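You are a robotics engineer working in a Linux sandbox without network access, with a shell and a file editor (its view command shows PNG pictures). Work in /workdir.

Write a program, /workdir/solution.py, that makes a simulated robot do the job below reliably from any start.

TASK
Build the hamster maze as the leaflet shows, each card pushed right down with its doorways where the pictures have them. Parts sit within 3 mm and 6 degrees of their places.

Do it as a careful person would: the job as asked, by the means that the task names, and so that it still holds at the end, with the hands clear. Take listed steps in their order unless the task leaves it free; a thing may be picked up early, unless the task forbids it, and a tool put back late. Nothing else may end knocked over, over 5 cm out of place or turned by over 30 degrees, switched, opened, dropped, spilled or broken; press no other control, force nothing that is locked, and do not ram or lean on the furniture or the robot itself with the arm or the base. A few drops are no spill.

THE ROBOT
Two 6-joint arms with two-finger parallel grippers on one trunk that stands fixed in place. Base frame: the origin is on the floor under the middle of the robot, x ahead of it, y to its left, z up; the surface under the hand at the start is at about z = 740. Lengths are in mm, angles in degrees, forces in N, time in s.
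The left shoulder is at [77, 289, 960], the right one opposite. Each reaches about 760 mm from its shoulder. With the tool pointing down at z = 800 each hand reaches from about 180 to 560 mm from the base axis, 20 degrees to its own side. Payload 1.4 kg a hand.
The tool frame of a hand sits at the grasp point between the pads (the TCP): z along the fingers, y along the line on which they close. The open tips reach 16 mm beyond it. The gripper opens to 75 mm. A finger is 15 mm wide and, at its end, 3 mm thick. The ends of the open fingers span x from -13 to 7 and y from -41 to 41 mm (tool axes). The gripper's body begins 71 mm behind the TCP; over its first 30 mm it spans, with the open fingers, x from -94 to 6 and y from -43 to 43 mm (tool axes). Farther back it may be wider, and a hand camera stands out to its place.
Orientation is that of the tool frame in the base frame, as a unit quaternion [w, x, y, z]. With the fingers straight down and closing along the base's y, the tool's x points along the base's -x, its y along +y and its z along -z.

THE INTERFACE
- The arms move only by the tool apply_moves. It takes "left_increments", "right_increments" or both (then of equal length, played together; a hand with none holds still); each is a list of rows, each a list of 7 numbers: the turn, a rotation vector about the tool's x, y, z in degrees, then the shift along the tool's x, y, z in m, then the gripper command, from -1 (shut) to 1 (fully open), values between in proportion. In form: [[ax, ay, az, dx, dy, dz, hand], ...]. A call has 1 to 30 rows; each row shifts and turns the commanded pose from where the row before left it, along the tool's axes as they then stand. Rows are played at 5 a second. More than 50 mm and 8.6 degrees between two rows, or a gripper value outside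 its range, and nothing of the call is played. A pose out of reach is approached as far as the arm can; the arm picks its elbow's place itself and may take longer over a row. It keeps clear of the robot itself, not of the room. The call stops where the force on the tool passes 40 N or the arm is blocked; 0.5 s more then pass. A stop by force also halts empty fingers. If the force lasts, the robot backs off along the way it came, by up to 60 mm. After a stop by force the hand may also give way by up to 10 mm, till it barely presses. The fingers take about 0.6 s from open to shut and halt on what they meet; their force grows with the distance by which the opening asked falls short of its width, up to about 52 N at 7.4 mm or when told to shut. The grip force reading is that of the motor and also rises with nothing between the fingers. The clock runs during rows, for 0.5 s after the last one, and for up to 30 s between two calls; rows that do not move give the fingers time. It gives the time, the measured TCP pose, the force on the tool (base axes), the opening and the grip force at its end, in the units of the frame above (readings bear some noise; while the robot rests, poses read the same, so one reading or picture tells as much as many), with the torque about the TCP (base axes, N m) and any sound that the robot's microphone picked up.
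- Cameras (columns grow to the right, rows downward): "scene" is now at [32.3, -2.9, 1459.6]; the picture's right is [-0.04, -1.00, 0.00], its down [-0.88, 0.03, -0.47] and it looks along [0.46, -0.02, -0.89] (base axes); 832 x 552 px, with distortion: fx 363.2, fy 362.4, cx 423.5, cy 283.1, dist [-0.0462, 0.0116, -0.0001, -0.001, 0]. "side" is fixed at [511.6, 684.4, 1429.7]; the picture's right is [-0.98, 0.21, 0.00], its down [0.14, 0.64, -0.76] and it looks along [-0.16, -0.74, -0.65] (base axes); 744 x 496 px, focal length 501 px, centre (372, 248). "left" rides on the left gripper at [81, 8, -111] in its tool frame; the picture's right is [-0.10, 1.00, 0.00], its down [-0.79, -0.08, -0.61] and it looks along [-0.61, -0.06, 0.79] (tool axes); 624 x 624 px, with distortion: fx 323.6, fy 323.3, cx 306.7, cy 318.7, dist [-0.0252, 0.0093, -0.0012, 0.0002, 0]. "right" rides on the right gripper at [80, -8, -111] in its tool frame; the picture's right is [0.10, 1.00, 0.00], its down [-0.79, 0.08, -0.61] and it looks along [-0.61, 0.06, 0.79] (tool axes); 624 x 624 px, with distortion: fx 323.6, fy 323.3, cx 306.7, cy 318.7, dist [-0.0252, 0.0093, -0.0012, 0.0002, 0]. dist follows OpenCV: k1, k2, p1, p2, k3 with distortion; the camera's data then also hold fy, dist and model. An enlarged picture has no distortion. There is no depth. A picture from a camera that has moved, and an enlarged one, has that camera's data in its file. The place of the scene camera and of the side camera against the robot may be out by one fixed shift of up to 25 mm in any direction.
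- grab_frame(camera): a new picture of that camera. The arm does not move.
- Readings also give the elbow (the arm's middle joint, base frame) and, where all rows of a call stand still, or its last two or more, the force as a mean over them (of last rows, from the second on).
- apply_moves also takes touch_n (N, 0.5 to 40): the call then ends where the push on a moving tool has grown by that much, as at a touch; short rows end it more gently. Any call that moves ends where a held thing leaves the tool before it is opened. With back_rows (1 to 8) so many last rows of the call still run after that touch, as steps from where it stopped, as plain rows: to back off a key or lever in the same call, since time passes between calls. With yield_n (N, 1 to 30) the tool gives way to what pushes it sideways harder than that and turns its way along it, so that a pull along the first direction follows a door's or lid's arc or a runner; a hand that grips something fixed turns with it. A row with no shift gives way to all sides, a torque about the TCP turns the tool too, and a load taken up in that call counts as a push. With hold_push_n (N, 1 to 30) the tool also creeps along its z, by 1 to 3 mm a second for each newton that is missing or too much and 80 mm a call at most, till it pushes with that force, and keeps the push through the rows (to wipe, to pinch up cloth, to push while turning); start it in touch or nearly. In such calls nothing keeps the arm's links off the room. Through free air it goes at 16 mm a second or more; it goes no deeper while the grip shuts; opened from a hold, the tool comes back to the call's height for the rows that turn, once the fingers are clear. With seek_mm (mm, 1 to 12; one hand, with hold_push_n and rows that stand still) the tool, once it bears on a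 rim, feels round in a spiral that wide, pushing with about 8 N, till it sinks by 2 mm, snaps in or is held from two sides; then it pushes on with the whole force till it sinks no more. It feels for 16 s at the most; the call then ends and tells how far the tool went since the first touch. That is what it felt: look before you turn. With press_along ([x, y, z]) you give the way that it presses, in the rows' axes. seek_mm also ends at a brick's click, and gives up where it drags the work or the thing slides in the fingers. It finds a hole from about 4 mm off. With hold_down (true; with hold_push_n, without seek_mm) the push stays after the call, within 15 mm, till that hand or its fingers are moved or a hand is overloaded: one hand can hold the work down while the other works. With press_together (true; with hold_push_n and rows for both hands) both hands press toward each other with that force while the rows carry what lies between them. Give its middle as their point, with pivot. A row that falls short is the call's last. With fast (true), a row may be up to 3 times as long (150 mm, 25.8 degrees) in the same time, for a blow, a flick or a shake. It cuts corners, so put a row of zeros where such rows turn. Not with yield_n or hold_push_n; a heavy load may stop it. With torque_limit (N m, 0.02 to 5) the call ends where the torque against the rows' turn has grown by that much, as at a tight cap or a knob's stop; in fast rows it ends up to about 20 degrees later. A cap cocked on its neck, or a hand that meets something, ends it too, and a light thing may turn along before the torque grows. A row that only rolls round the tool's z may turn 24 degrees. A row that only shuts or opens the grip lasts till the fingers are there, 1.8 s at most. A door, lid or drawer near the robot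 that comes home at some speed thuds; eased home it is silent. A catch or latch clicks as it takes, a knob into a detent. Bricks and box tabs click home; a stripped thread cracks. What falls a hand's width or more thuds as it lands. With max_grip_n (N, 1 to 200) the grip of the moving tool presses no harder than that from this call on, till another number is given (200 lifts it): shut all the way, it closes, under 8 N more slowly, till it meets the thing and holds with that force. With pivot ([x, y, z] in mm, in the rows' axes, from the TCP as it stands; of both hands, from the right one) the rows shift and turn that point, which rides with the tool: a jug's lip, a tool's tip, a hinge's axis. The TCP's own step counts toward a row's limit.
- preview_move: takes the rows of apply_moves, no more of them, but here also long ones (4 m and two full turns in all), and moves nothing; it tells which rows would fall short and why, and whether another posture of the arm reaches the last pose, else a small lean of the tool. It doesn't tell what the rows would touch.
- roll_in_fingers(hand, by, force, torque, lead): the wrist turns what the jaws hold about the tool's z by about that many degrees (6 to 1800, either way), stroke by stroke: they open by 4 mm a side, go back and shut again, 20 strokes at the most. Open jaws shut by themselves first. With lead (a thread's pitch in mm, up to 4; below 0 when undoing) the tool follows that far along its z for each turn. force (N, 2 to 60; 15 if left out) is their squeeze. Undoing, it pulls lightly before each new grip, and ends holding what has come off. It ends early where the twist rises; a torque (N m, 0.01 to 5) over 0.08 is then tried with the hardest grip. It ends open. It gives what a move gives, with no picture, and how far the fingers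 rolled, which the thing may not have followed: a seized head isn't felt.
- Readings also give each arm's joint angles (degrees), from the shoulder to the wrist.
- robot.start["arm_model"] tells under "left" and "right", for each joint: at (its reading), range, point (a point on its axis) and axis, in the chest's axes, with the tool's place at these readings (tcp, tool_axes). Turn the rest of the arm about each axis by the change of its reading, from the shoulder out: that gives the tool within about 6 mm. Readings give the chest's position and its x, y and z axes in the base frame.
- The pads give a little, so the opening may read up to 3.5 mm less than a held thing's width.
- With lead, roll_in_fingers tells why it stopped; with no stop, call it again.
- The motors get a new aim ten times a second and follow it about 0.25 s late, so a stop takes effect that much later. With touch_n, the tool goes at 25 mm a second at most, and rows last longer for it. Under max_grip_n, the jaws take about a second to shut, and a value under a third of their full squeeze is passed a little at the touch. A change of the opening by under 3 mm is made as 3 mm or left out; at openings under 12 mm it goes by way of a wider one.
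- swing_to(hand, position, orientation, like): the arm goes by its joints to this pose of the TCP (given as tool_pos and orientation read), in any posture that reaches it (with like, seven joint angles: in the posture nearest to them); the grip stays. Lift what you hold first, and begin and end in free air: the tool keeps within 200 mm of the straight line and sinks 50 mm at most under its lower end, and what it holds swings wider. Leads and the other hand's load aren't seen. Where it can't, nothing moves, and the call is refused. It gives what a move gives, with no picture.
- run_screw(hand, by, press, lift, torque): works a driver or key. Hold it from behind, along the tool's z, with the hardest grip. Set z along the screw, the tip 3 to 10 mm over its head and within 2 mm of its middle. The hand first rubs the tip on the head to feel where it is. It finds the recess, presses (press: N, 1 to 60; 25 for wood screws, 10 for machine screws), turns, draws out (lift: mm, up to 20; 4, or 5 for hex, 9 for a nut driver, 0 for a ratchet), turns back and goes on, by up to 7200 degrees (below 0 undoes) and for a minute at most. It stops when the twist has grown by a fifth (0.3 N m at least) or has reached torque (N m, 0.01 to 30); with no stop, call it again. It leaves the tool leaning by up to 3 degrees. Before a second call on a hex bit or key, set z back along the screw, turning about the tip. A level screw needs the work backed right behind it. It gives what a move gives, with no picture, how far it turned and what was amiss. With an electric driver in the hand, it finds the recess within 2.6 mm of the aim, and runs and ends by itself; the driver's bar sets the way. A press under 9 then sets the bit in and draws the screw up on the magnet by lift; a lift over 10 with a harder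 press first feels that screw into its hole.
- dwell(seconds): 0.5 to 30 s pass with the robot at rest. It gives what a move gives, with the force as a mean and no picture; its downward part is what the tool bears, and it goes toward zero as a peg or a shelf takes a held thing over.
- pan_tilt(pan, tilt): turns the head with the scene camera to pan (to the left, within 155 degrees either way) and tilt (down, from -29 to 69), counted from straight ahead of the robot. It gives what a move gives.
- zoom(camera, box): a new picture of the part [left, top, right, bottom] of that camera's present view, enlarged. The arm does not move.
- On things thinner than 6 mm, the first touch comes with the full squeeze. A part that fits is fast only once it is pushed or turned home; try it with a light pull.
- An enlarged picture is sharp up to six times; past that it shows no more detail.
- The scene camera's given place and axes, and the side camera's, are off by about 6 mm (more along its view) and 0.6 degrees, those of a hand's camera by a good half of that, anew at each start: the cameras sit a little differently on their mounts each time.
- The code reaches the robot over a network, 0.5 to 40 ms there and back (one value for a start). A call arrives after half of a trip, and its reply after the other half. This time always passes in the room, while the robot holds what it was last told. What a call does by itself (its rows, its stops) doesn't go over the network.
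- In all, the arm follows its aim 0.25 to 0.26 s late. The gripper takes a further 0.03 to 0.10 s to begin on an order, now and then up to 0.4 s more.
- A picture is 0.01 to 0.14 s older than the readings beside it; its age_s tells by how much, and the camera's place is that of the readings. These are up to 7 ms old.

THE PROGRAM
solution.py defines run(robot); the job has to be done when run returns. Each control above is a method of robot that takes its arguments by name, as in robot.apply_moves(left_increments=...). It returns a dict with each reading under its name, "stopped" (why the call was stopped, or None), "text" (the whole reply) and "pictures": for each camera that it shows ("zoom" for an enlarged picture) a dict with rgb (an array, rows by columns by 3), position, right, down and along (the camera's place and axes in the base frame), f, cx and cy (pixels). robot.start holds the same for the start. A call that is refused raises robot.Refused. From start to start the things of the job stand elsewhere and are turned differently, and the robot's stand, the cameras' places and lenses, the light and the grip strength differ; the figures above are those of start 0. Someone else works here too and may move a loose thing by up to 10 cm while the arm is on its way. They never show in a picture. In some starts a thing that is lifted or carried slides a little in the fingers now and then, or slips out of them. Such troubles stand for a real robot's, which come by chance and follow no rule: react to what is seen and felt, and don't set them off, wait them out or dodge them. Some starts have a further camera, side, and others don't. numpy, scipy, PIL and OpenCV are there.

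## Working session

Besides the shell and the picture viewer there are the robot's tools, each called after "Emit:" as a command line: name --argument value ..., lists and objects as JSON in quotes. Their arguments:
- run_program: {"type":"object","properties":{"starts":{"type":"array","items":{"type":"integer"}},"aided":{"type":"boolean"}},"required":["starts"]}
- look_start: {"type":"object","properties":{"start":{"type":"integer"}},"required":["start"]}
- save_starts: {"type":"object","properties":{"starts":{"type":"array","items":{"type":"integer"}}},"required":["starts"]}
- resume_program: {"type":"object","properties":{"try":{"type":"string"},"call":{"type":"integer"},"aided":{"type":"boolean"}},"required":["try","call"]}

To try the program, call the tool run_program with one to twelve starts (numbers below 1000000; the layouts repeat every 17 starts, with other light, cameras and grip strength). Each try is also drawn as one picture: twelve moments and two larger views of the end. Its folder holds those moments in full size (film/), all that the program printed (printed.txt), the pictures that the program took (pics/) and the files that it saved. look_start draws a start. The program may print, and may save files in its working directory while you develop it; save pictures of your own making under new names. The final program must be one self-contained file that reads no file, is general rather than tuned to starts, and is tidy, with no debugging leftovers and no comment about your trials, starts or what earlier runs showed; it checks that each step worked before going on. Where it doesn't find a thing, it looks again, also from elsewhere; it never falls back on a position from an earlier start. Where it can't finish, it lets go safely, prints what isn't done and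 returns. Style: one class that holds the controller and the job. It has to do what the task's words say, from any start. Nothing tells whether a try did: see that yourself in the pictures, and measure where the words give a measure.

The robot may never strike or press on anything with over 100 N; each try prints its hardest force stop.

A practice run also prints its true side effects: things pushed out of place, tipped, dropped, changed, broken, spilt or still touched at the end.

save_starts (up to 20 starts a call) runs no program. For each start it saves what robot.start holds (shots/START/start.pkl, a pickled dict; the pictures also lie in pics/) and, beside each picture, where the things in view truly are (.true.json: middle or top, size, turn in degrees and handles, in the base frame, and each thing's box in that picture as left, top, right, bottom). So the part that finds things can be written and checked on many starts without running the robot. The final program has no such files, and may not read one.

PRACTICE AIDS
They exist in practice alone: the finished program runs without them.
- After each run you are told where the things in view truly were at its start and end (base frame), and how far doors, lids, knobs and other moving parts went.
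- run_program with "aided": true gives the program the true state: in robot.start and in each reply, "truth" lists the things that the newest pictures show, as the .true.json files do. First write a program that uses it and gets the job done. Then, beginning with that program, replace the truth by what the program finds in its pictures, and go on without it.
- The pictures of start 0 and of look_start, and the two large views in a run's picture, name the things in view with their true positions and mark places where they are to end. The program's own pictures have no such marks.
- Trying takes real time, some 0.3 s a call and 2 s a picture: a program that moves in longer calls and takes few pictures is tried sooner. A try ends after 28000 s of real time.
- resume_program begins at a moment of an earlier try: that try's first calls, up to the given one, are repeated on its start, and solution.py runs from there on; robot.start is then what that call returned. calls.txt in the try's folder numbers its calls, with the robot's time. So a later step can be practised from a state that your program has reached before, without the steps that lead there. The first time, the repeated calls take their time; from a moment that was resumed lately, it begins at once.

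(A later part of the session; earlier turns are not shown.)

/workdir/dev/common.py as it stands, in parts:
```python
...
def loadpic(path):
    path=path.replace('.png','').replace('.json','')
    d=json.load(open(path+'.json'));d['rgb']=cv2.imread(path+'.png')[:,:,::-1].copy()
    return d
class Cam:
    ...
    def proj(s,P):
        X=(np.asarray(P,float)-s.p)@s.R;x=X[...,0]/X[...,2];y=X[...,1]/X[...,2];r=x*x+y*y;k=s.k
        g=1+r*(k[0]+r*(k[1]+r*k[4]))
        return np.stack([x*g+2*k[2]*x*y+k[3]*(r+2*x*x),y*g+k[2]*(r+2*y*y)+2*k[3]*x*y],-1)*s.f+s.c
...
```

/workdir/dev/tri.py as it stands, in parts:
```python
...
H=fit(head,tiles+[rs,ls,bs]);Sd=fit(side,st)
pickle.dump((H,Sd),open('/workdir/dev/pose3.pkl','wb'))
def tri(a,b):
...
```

```bash
cd /workdir/dev; cat > g1.py <<'E'
from common import *
log=pickle.load(open('../runs/005_start3/grip.pkl','rb'))
H,_=pickle.load(open('pose3.pkl','rb'))
out=[]
for k in (0,1,2,4):
    p,R,w,z,g=log[k];c=Cam(z);c.p=H[0]+[423,10,757];c.R=H[1]
    # rectify onto the tool plane
    ax=0 if k<2 else 1
    U,V=np.meshgrid(np.arange(-130,110,1/3),np.arange(-200,30,1/3))
    P=np.zeros(U.shape+(3,));P[...,ax]=U;P[...,2]=V
    if ax==1:P[...,0]=-15
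    uv=c.proj(P@R.T+p).astype(np.float32)
    im=cv2.remap(z['rgb'][:,:,::-1],uv[...,0],uv[...,1],1)
    im=(255*(im/255.)**.6).astype(np.uint8)
    for a in range(-120,110,20):
        cv2.line(im,((a+130)*3,0),((a+130)*3,690),(0,0,255) if a==0 else (0,160,0),1);cv2.putText(im,str(a),((a+130)*3+2,12),0,.4,(0,0,255))
    for a in range(-200,30,20):
        cv2.line(im,(0,(a+200)*3),(720,(a+200)*3),(0,0,255) if a==0 else (0,160,0),1);cv2.putText(im,str(a),(2,(a+200)*3-2),0,.4,(0,0,255))
    out.append(im);print(w)
cv2.imwrite('/tmp/a.png',np.vstack([np.hstack(out[:2]),np.hstack(out[2:])]))
E
python3 g1.py
```

```text
75.0
0.0
0.0
75.0
```

View /tmp/a.png

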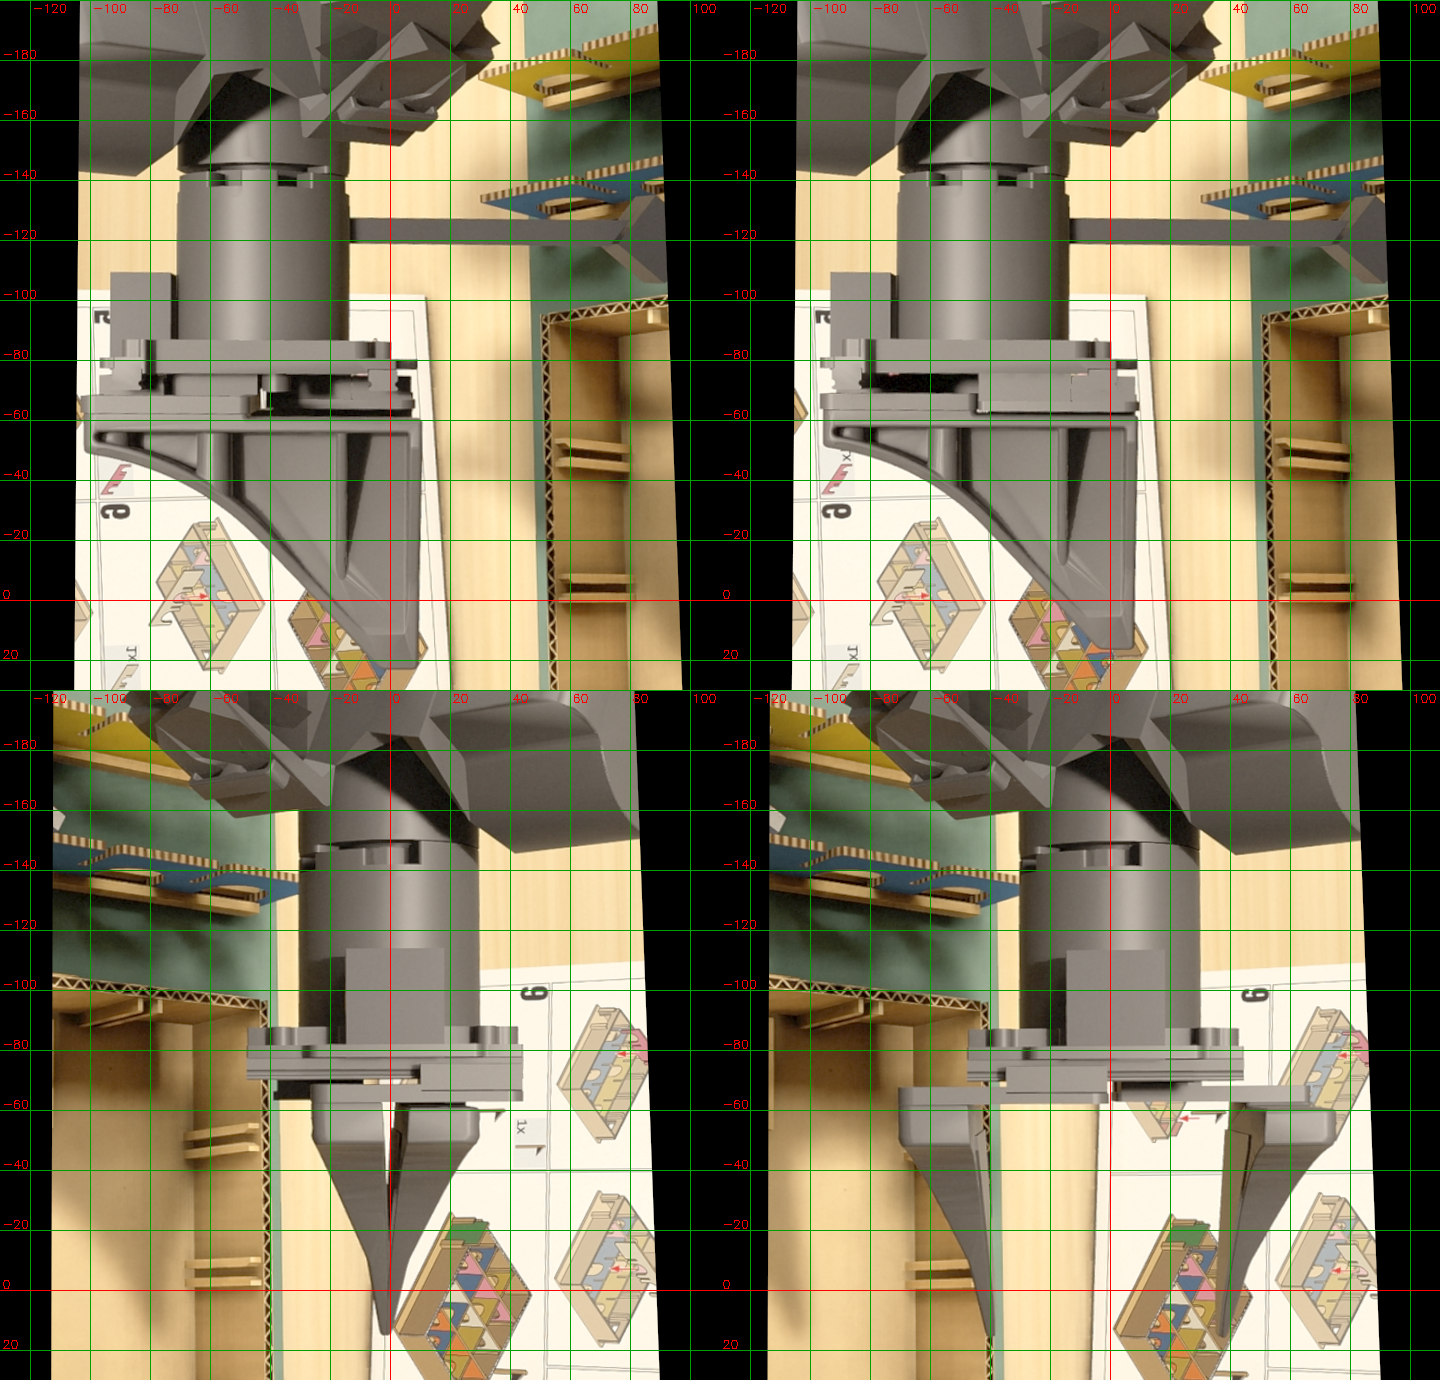

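```bash
mkdir -p /workdir/src; cd /workdir/src; cat > a_geometry.py <<'E'
"""Builds the hamster maze of the leaflet with a two-armed robot.

Lengths are in mm and angles in degrees; a pose is a 4 x 4 matrix. The kit's frame lies on the
board under the middle of the maze, x away from the robot, y to its left, z up. The joint readings
miss the true hand by some degrees, so every fine move is aimed by fitting the kit's edges in
the hand's own picture.
"""
import itertools
from types import SimpleNamespace as Bag

import cv2
import numpy as np
from scipy.spatial.transform import Rotation

# ---------------------------------------------------------------- poses


def turn(vector):
    """Rotation matrix of a rotation vector in degrees."""
    return cv2.Rodrigues(np.radians(np.asarray(vector, float)))[0]


def turn_vector(matrix):
    return np.degrees(Rotation.from_matrix(matrix[:3, :3]).as_rotvec())


def pose(position=(0, 0, 0), rotation=None):
    result = np.eye(4)
    result[:3, 3] = position
    if rotation is not None:
        result[:3, :3] = rotation
    return result


def shift(x=0.0, y=0.0, z=0.0):
    return pose((x, y, z))


def spin(axis, angle):
    """Pose turned about the x, y or z axis (0, 1, 2)."""
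    c, s = np.cos(np.radians(angle)), np.sin(np.radians(angle))
    i, j = (axis + 1) % 3, (axis + 2) % 3
    result = np.eye(4)
    result[i, i], result[i, j], result[j, i], result[j, j] = c, -s, s, c
    return result


def inv(frame):
    return pose(-frame[:3, 3] @ frame[:3, :3], frame[:3, :3].T)


def apply(frame, points):
    return np.asarray(points, float) @ frame[:3, :3].T + frame[:3, 3]


def nudge(step):
    """Pose of a six-vector: shift, then rotation vector."""
    return pose(step[:3], turn(step[3:]))


def gap(frame, other):
    """Six-vector that leads from one pose to the other, in the axes of the first."""
    between = inv(frame) @ other
    return np.r_[between[:3, 3], turn_vector(between)]


def blend(frame, other, share):
    return frame @ nudge(gap(frame, other) * share)


def size(vector):
    return float(np.linalg.norm(vector))


def unit(vector):
    return np.asarray(vector, float) / np.maximum(np.linalg.norm(vector, axis=-1, keepdims=True), 1e-9)


def heading(frame):
    return np.degrees(np.arctan2(frame[1, 0], frame[0, 0]))


# ---------------------------------------------------------------- the arms

SIDES = {"left": 1, "right": -1}
DOWN = spin(1, 180)
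JOINT_LOW = np.array([-148.0, -88, 2, -88, 2, -118])
JOINT_HIGH = np.array([173.0, 118, 175, 88, 178, 118])
UPPER_ARM, FOREARM, FOREARM_RISE, WRIST_DROP = 264.0, 245.0, 60.0, 74.0
WRIST = np.array([-44.0, 0, -166.3])


def links(hand, joints):
    """Poses of the six links, each with its origin on its joint, and of the tool."""
    side = SIDES[hand]
    frames = [shift(60, 300 * side, 960) @ spin(2, -side * joints[0])]
    frames.append(frames[-1] @ shift(20) @ spin(1, joints[1]))
    frames.append(frames[-1] @ shift(z=UPPER_ARM) @ spin(1, joints[2] - 90))
    frames.append(frames[-1] @ shift(FOREARM, 0, FOREARM_RISE) @ spin(1, joints[3] - 90))
    frames.append(frames[-1] @ shift(z=-WRIST_DROP) @ spin(0, side * (joints[4] - 90)))
    frames.append(frames[-1] @ spin(2, side * joints[5]))
    frames.append(frames[-1] @ pose(WRIST) @ DOWN)
    return frames


def forward(hand, joints):
    return links(hand, joints)[-1]


def inverse(hand, tool):
    """Joint angles for tool poses (any leading shape) and the reach that is left over, in mm."""
    side = SIDES[hand]
    axes = tool[..., :3, :3] @ DOWN[:3, :3]
    wrist = tool[..., :3, 3] - axes @ WRIST - [60, 300 * side, 960]
    azimuth = np.arctan2(wrist[..., 1], wrist[..., 0])
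    c, s = np.cos(azimuth)[..., None], np.sin(azimuth)[..., None]
    outward = c * axes[..., 0, :] + s * axes[..., 1, :]
    across = c * axes[..., 1, :] - s * axes[..., 0, :]
    pitch = np.arctan2(outward[..., 2], axes[..., 2, 2])
    sway = np.arcsin(np.clip(-across[..., 2], -1, 1))
    roll = np.arctan2(across[..., 0], across[..., 1])
    out = np.hypot(wrist[..., 0], wrist[..., 1]) - 20 + WRIST_DROP * np.sin(pitch)
    up = wrist[..., 2] + WRIST_DROP * np.cos(pitch)
    fore, span = np.hypot(FOREARM, FOREARM_RISE), np.hypot(out, up)
    bend = np.arccos(np.clip((span**2 - UPPER_ARM**2 - fore**2) / (2 * UPPER_ARM * fore), -1, 1))
    shoulder = np.arctan2(out, up) - np.arctan2(fore * np.sin(bend), UPPER_ARM + fore * np.cos(bend))
    elbow = bend + np.arctan2(FOREARM_RISE, FOREARM)
    angles = [-side * azimuth, shoulder, elbow, pitch + np.pi - shoulder - elbow,
              np.pi / 2 + side * sway, side * roll]
    return np.degrees(np.stack(angles, -1)), UPPER_ARM + fore - span


def leeway(hand, tool):
    """How far poses are from the arm's limits: mm of reach, with a degree counted as 2 mm."""
    joints, reach = inverse(hand, tool)
    return np.minimum(reach, 2 * np.minimum(joints - JOINT_LOW, JOINT_HIGH - joints).min(-1))

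E
cat > ../dev/model0.py <<'E'
# parametric kit model for calibration
import numpy as np
D0=dict(wx=96,wy=127,ix=91,iy=122,inset=0.4,top=62,fl=4,fx=114,fy=127,sy=62.3,sx=31,gapw=2.35,ribo=6.4,ribd=6,ribtop=60,ribgap=4,ribch=5,
  hy=93.3,hox=10,hoy=26.2,hix=6.7,hiy=22.7,hz=7,rx=62,ry=-93.3,ro=19.1,ri=15.7,
  tabw=24,tabx0=114.5,tabx1=126.5,tabz=8,taby0=127.5,taby1=139.5,
  gy=93.3,gin=19.7,gout=30,gx0=101,gx1=105,gz=54,
  hl=115,hs=85,hg=20,hi=2.4,ho=8,hh=12,
  bx=150,by=390,sox=105,soy=-31,sor=9,soi=4.6,soz=34,fhr=10,fhz=20,lx0=-140,lx1=-116,ly0=250,ly1=370)
def model(D):
    globals().update(D)
    S=[];B=[]
    def seg(a,b): S.append((a,b))
    def box(x0,x1,y0,y1,z0,z1): B.append(([min(x0,x1),min(y0,y1),z0],[max(x0,x1),max(y0,y1),z1]))
    def rect(x0,x1,y0,y1,z):
        c=[(x0,y0,z),(x1,y0,z),(x1,y1,z),(x0,y1,z)]
        for i in range(4): seg(c[i],c[(i+1)%4])
    def block(x0,x1,y0,y1,z0,z1):
        box(x0,x1,y0,y1,z0,z1);rect(x0,x1,y0,y1,z1);rect(x0,x1,y0,y1,z0)
        for x in(x0,x1):
            for y in(y0,y1): seg((x,y,z0),(x,y,z1))
    def circle(x,y,r,z,n=24):
        a=np.linspace(0,2*np.pi,n+1)
        for i in range(n): seg((x+r*np.cos(a[i]),y+r*np.sin(a[i]),z),(x+r*np.cos(a[i+1]),y+r*np.sin(a[i+1]),z))
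    rect(-bx,bx,-by,by,0);box(-bx,bx,-by,by,-17,0)
    rect(lx0,lx1,ly0,ly1,0)
    block(-fx,fx,-fy,fy,0,fl)
    rect(-wx+inset,wx-inset,-wy+inset,wy-inset,top);rect(-ix-inset,ix+inset,-iy-inset,iy+inset,top)
    rect(-ix,ix,-iy,iy,fl)
    for s in(1,-1):
        box(s*ix,s*wx,-wy,wy,fl,top);box(-wx,wx,s*iy,s*wy,fl,top)
        seg((s*wx,s*wy,fl),(s*wx,-s*60,fl))
        for y in(-sy,0,sy):
            for t in(1,-1):
                block(s*ix,s*(ix-ribd),y+t*gapw,y+t*ribo,fl,ribtop-ribch);del S[-12:-8]
                rect(s*ix,s*(ix-ribd),y+t*ribgap,y+t*ribo,ribtop)
        for x in(-sx,sx):
            for t in(1,-1):
                block(x+t*gapw,x+t*ribo,s*iy,s*(iy-ribd),fl,ribtop-ribch);del S[-12:-8]
                rect(x+t*ribgap,x+t*ribo,s*iy,s*(iy-ribd),ribtop)
        rect(-hox,hox,s*hy-hoy,s*hy+hoy,hz);rect(-hix,hix,s*hy-hiy,s*hy+hiy,hz);rect(-hox,hox,s*hy-hoy,s*hy+hoy,fl)
        for t in(1,-1): box(t*hix,t*hox,s*hy-hoy,s*hy+hoy,fl,hz);box(-hox,hox,s*hy+t*hiy,s*hy+t*hoy,fl,hz)
        block(s*tabx0,s*tabx1,-tabw,tabw,0,tabz);block(-tabw,tabw,s*taby0,s*taby1,0,tabz)
        for t in(1,-1): block(s*gx0,s*gx1,-s*gy+t*gin,-s*gy+t*gout,fl,gz)
    circle(rx,ry,ro,hz);circle(rx,ry,ri,hz)
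    circle(sox,soy,sor,soz,12);circle(sox,soy,soi,soz,12)
    circle(100,345,fhr,fhz,12)
    for x,y,l,h in((15,190,121,hl),(15,252,121,hl),(35,-180,90,hs),(35,-232,90,hs),(35,-284,90,hs)):
        block(x-l,x+l,y-2,y+2,0,56)
        for t in(1,-1): block(x-h,x+h,y+t*hi,y+t*ho,0,hh)
    for x in(0,75):
        block(x-2,x+2,-369,-321,0,76)
        for t in(1,-1): block(x+t*hi,x+t*ho,-345-hg,-345+hg,0,hh)
    return np.array(S,float),np.array(B,float)
E
cd ../dev; cat > calib.py <<'E'
from common import *
import model0,sys
from scipy.optimize import least_squares
from scipy.ndimage import gaussian_filter1d
H,Sd=pickle.load(open('pose3.pkl','rb'))
cams=[]
for i in range(1,29):
    c=Cam(loadpic(f'../runs/004_start3/pics/{i:03d}_zoom'));c.g=int(i>14);cams.append(c)
for i in range(1,7):
    c=Cam(loadpic(f'../runs/003_start3/pics/{i:03d}_zoom'));c.g=0;cams.append(c)
base=[H,Sd]
D=dict(model0.D0)
if os.path.exists('D.json'): D.update(json.load(open('D.json')))
def setc(x):
    for c in cams:
        p,R=base[c.g];y=x[c.g*6:c.g*6+6];c.p=p+y[:3];c.R=Ro.from_rotvec(y[3:]/1000).as_matrix()@R
def hidden(o,P,B):
    d=P-o;lo=(B[:,0]+.12-o)[None]/d[:,None];hi=(B[:,1]-.12-o)[None]/d[:,None]
    t0=np.minimum(lo,hi).max(-1);t1=np.maximum(lo,hi).min(-1)
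    return ((t0<t1)&(t0<1)&(t1>0)).any(1)
S,B=model0.model(D);L=np.linalg.norm(S[:,1]-S[:,0],axis=1);n=np.maximum(1,(L/3).astype(int))
si=np.repeat(np.arange(len(S)),n);st=np.concatenate([(np.arange(k)+.5)/k for k in n])
def pts(D):
    S,B=model0.model(D);return S[si,0]+(S[si,1]-S[si,0])*st[:,None],(S[si,1]-S[si,0])/L[si,None],B
fixed={'bx','by','fl','top','wx','wy'}
names=[k for k in D if k not in fixed]
x=np.zeros(12)
for it,rad in enumerate((1.5,1.2,.8,.6,.5)):
    setc(x);P,T,B=pts(D);obs=[]
    for c in cams:
        uv=c.proj(P);h,w=c.rgb.shape[:2];ok=(uv>12).all(1)&(uv<[w-12,h-12]).all(1);i=np.nonzero(ok)[0];i=i[~hidden(c.p,P[i],B)]
        t=c.proj(P[i]+T[i])-uv[i];t/=np.linalg.norm(t,axis=1)[:,None];nn=t[:,::-1]*[1,-1]
        sc=c.f[0]/800;r=max(1.5,rad*sc);o=np.arange(-r-3,r+3.01,.5)
        g=uv[i][:,None,None]+nn[:,None,None]*o[None,:,None,None]+t[:,None,None]*np.arange(-3,4)[None,None,:,None]
        g=g.reshape(len(i),-1,2).astype(np.float32)
        if not len(i): continue
        pr=cv2.remap(c.rgb.astype(np.float32),g[...,0],g[...,1],1).reshape(len(i),len(o),7,3).mean(2)
        G=np.linalg.norm(gaussian_filter1d(pr,1.2,axis=1,order=1),axis=2)*2
        pk=(G[:,1:-1]>G[:,:-2])&(G[:,1:-1]>=G[:,2:])&(np.abs(o[1:-1])<=r);k=(pk*G[:,1:-1]).argmax(1)+1;a=np.arange(len(i))
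        good=pk[a,k-1]&(G[a,k]>5);d=o[k]+.25*(G[a,k-1]-G[a,k+1])/(G[a,k-1]-2*G[a,k]+G[a,k+1]-1e-9)
        obs.append((c,i[good],(uv[i]+nn*d[:,None])[good],nn[good]))
    v0=np.array([D[k] for k in names],float)
    def res(z):
        setc(z[:12]);E=dict(D);E.update(zip(names,z[12:]));P,_,_=pts(E)
        return np.concatenate([((c.proj(P[i])-u)*nn).sum(1) for c,i,u,nn in obs]+[(z[12:]-v0)*.5])
    r=least_squares(res,np.r_[x,v0],loss='cauchy',f_scale=.7,max_nfev=8);x=r.x[:12];D.update(zip(names,map(float,r.x[12:])));print(len(r.fun),np.median(np.abs(r.fun)),x)
print({k:round(v,2) for k,v in D.items()});json.dump(D,open('D_out.json','w'))
setc(x);pickle.dump(((cams[0].p,cams[0].R),(cams[14].p,cams[14].R)),open('pose3b.pkl','wb'))
def draw(c):
    P,T,B=pts(D);im=c.rgb[:,:,::-1].copy();i=~hidden(c.p,P,B)
    for a,b in zip(c.proj(P[i]-T[i]*.8),c.proj(P[i]+T[i]*.8)): cv2.line(im,tuple((a*16).astype(int)),tuple((b*16).astype(int)),(255,0,255),1,16,4)
    return cv2.resize(im,(832,550))
cv2.imwrite('/tmp/a.png',np.vstack([np.hstack([draw(cams[a]),draw(cams[b])]) for a,b in((17,18),(13,10))]))
E
time python3 calib.py
```

```text
37834 0.3798940205682092 [ 0.92  1.01 -0.48 -1.09  0.3  -1.06  0.09 -1.43 -0.64  0.23  0.05 -0.27]
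37583 0.34110000980123767 [ 1.29  1.19 -0.25 -1.3   0.84 -1.12  0.06 -1.45 -0.79  0.16  0.02 -0.26]
36967 0.31088981824171585 [ 1.22  1.19 -0.31 -1.29  0.69 -1.15  0.04 -1.46 -0.8   0.16 -0.01 -0.27]
36353 0.2979771505390094 [ 1.24  1.23 -0.33 -1.34  0.69 -1.16  0.04 -1.46 -0.85  0.13 -0.   -0.27]
36181 0.2927172113474934 [ 1.24  1.25 -0.33 -1.36  0.69 -1.17  0.04 -1.47 -0.89  0.11 -0.   -0.27]
{'wx': 96, 'wy': 127, 'ix': 91.17, 'iy': 122.05, 'inset': 0.41, 'top': 62, 'fl': 4, 'fx': 114.19, 'fy': 126.76, 'sy': 62.02, 'sx': 31.02, 'gapw': 2.34, 'ribo': 6.45, 'ribd': 6.09, 'ribtop': 60.01, 'ribgap': 4.13, 'ribch': 4.91, 'hy': 93.0, 'hox': 10.02, 'hoy': 25.99, 'hix': 6.68, 'hiy': 22.69, 'hz': 9.56, 'rx': 62.04, 'ry': -92.99, 'ro': 19.16, 'ri': 16.65, 'tabw': 23.93, 'tabx0': 114.83, 'tabx1': 126.53, 'tabz': 9.57, 'taby0': 127.7, 'taby1': 139.37, 'gy': 92.96, 'gin': 19.44, 'gout': 30.02, 'gx0': 100.99, 'gx1': 105.06, 'gz': 54.05, 'hl': 115.08, 'hs': 85.02, 'hg': 19.83, 'hi': 2.41, 'ho': 7.37, 'hh': 10.5, 'bx': 150, 'by': 390, 'sox': 104.67, 'soy': -30.11, 'sor': 7.79, 'soi': 5.95, 'soz': 32.91, 'fhr': 10.39, 'fhz': 20.25, 'lx0': -140.31, 'lx1': -117.39, 'ly0': 249.96, 'ly1': 370.08}
real	0m33.236s
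user	0m40.312s
sys	0m1.134s
```

View /tmp/a.png

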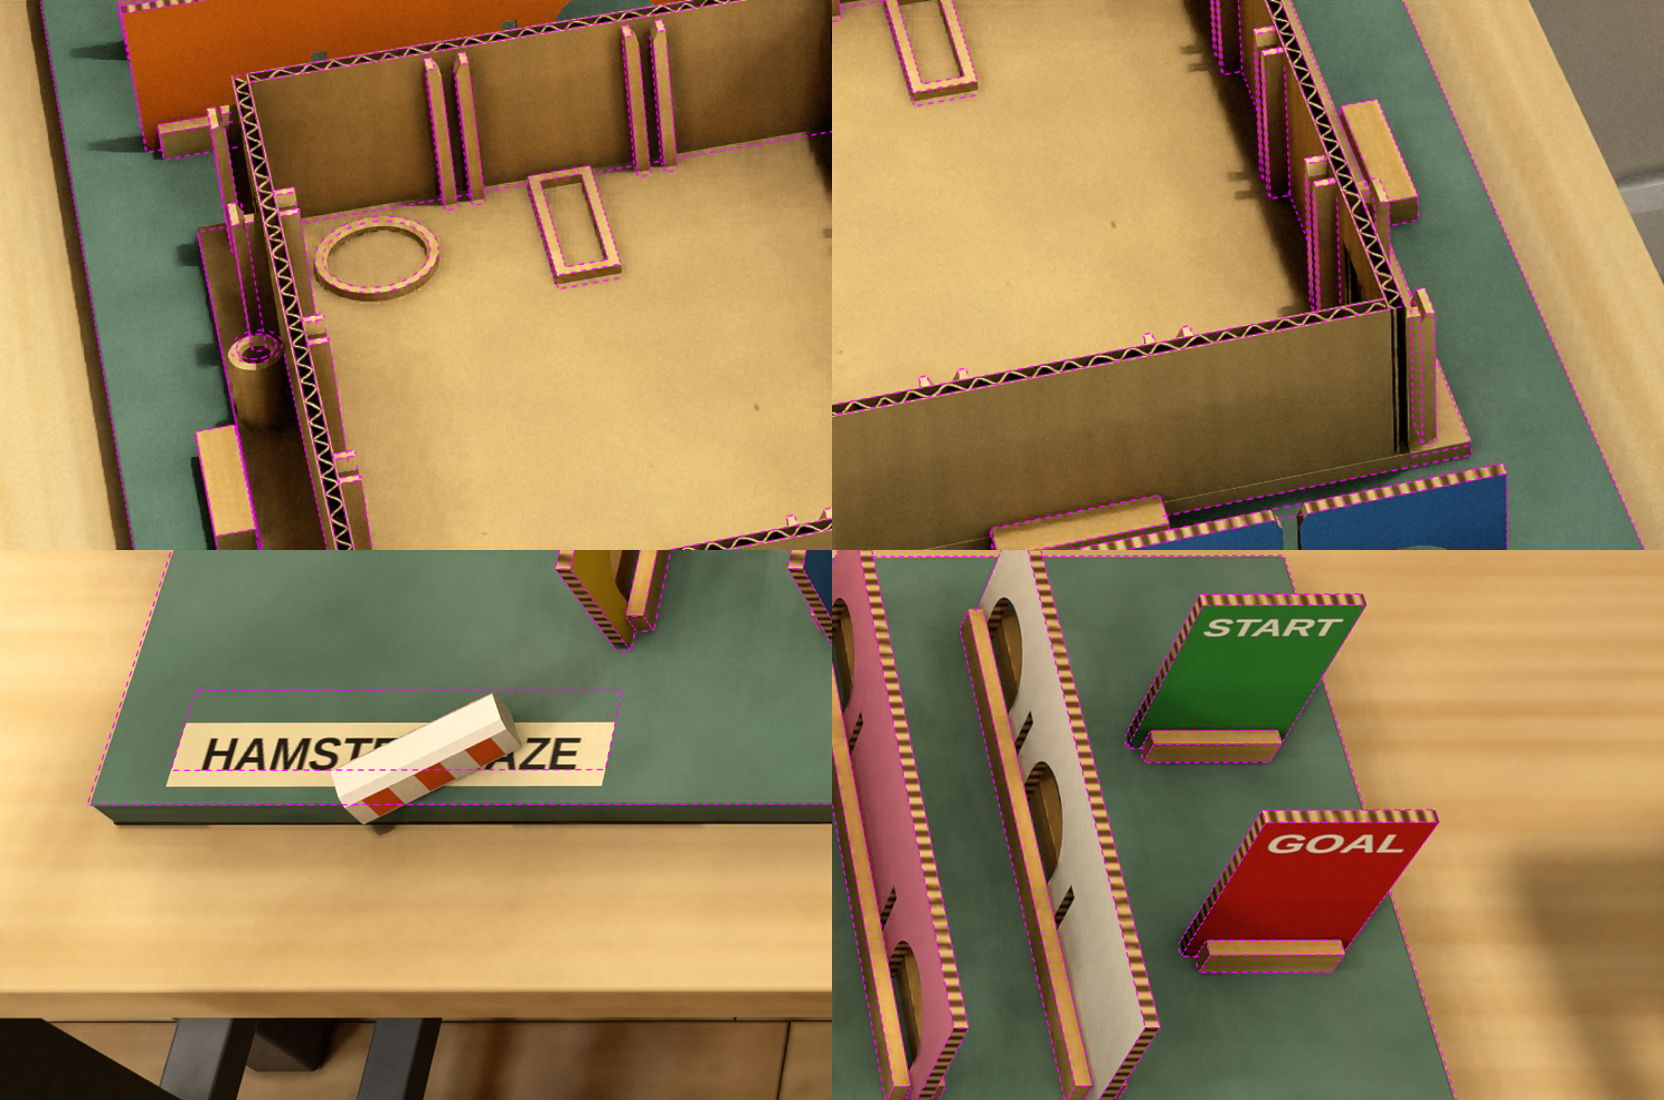

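```bash
cd /workdir/dev; python3 - <<'E'
import json
D=json.load(open('D_out.json'));D.update(fl=6,hz=10,lx0=-145,lx1=-127,ly0=252,ly1=372,sor=8.5,soi=5.5,soz=34)
json.dump(D,open('D.json','w'))
E
sed -i "s/fixed={'bx','by','fl','top','wx','wy'}/fixed={'bx','by','wx','wy'}/" calib.py; python3 calib.py | tail -2
python3 - <<'E'
from common import *
H,Sd=pickle.load(open('pose3b.pkl','rb'))
def crop(i,P,w,g):
    c=Cam(loadpic(f'../runs/004_start3/pics/{i:03d}_zoom'));c.p,c.R=(H,Sd)[g];u=c.proj(P)
    M=np.array([[400/w,0,200-u[0]*400/w],[0,400/w,200-u[1]*400/w]]);return cv2.warpAffine(c.rgb[:,:,::-1],M,(400,400),flags=cv2.INTER_CUBIC)
L=[crop(18,[105,-31,25],130,1),crop(18,[62,-93,8],150,1),crop(18,[0,-93,8],150,1),crop(26,[100,345,15],130,1),crop(14,[-140,296,9],220,0),crop(28,[-140,296,9],260,1),crop(27,[-49,408,-6],200,1),crop(13,[-49,408,-6],160,0)]
c=cv2.imread('../runs/002_start3/leaf_a.png')[100:170,650:720]
d=cv2.imread('../runs/002_start3/leaf_c.png')[25:125,505:605]
L+=[cv2.resize(c,(400,400),interpolation=cv2.INTER_CUBIC),cv2.resize(d,(400,400),interpolation=cv2.INTER_CUBIC),crop(19,[-100,93,50],200,1),crop(12,[100,335,70],300,0)]
cv2.imwrite('/tmp/a.png',np.vstack([np.hstack(L[i:i+4]) for i in(0,4,8)]))
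E
```

```text
37079 0.27801041032442986 [ 1.44  1.25 -0.21 -1.4   0.98 -1.12  0.19 -1.48 -1.06  0.03  0.16 -0.3 ]
{'wx': 96, 'wy': 127, 'ix': 91.12, 'iy': 121.99, 'inset': 0.44, 'top': 62.04, 'fl': 6.0, 'fx': 114.1, 'fy': 126.8, 'sy': 62.02, 'sx': 31.02, 'gapw': 2.34, 'ribo': 6.45, 'ribd': 6.03, 'ribtop': 60.03, 'ribgap': 4.13, 'ribch': 4.85, 'hy': 93.01, 'hox': 10.01, 'hoy': 25.97, 'hix': 6.68, 'hiy': 22.68, 'hz': 9.56, 'rx': 62.03, 'ry': -92.99, 'ro': 19.16, 'ri': 16.65, 'tabw': 23.92, 'tabx0': 114.82, 'tabx1': 126.52, 'tabz': 9.58, 'taby0': 127.68, 'taby1': 139.37, 'gy': 92.97, 'gin': 19.44, 'gout': 30.03, 'gx0': 100.97, 'gx1': 105.04, 'gz': 54.06, 'hl': 115.07, 'hs': 84.99, 'hg': 19.83, 'hi': 2.41, 'ho': 7.37, 'hh': 10.51, 'bx': 150, 'by': 390, 'sox': 104.39, 'soy': -29.68, 'sor': 7.84, 'soi': 5.36, 'soz': 33.48, 'fhr': 10.38, 'fhz': 20.18, 'lx0': -145.07, 'lx1': -126.88, 'ly0': 249.92, 'ly1': 370.07}
```

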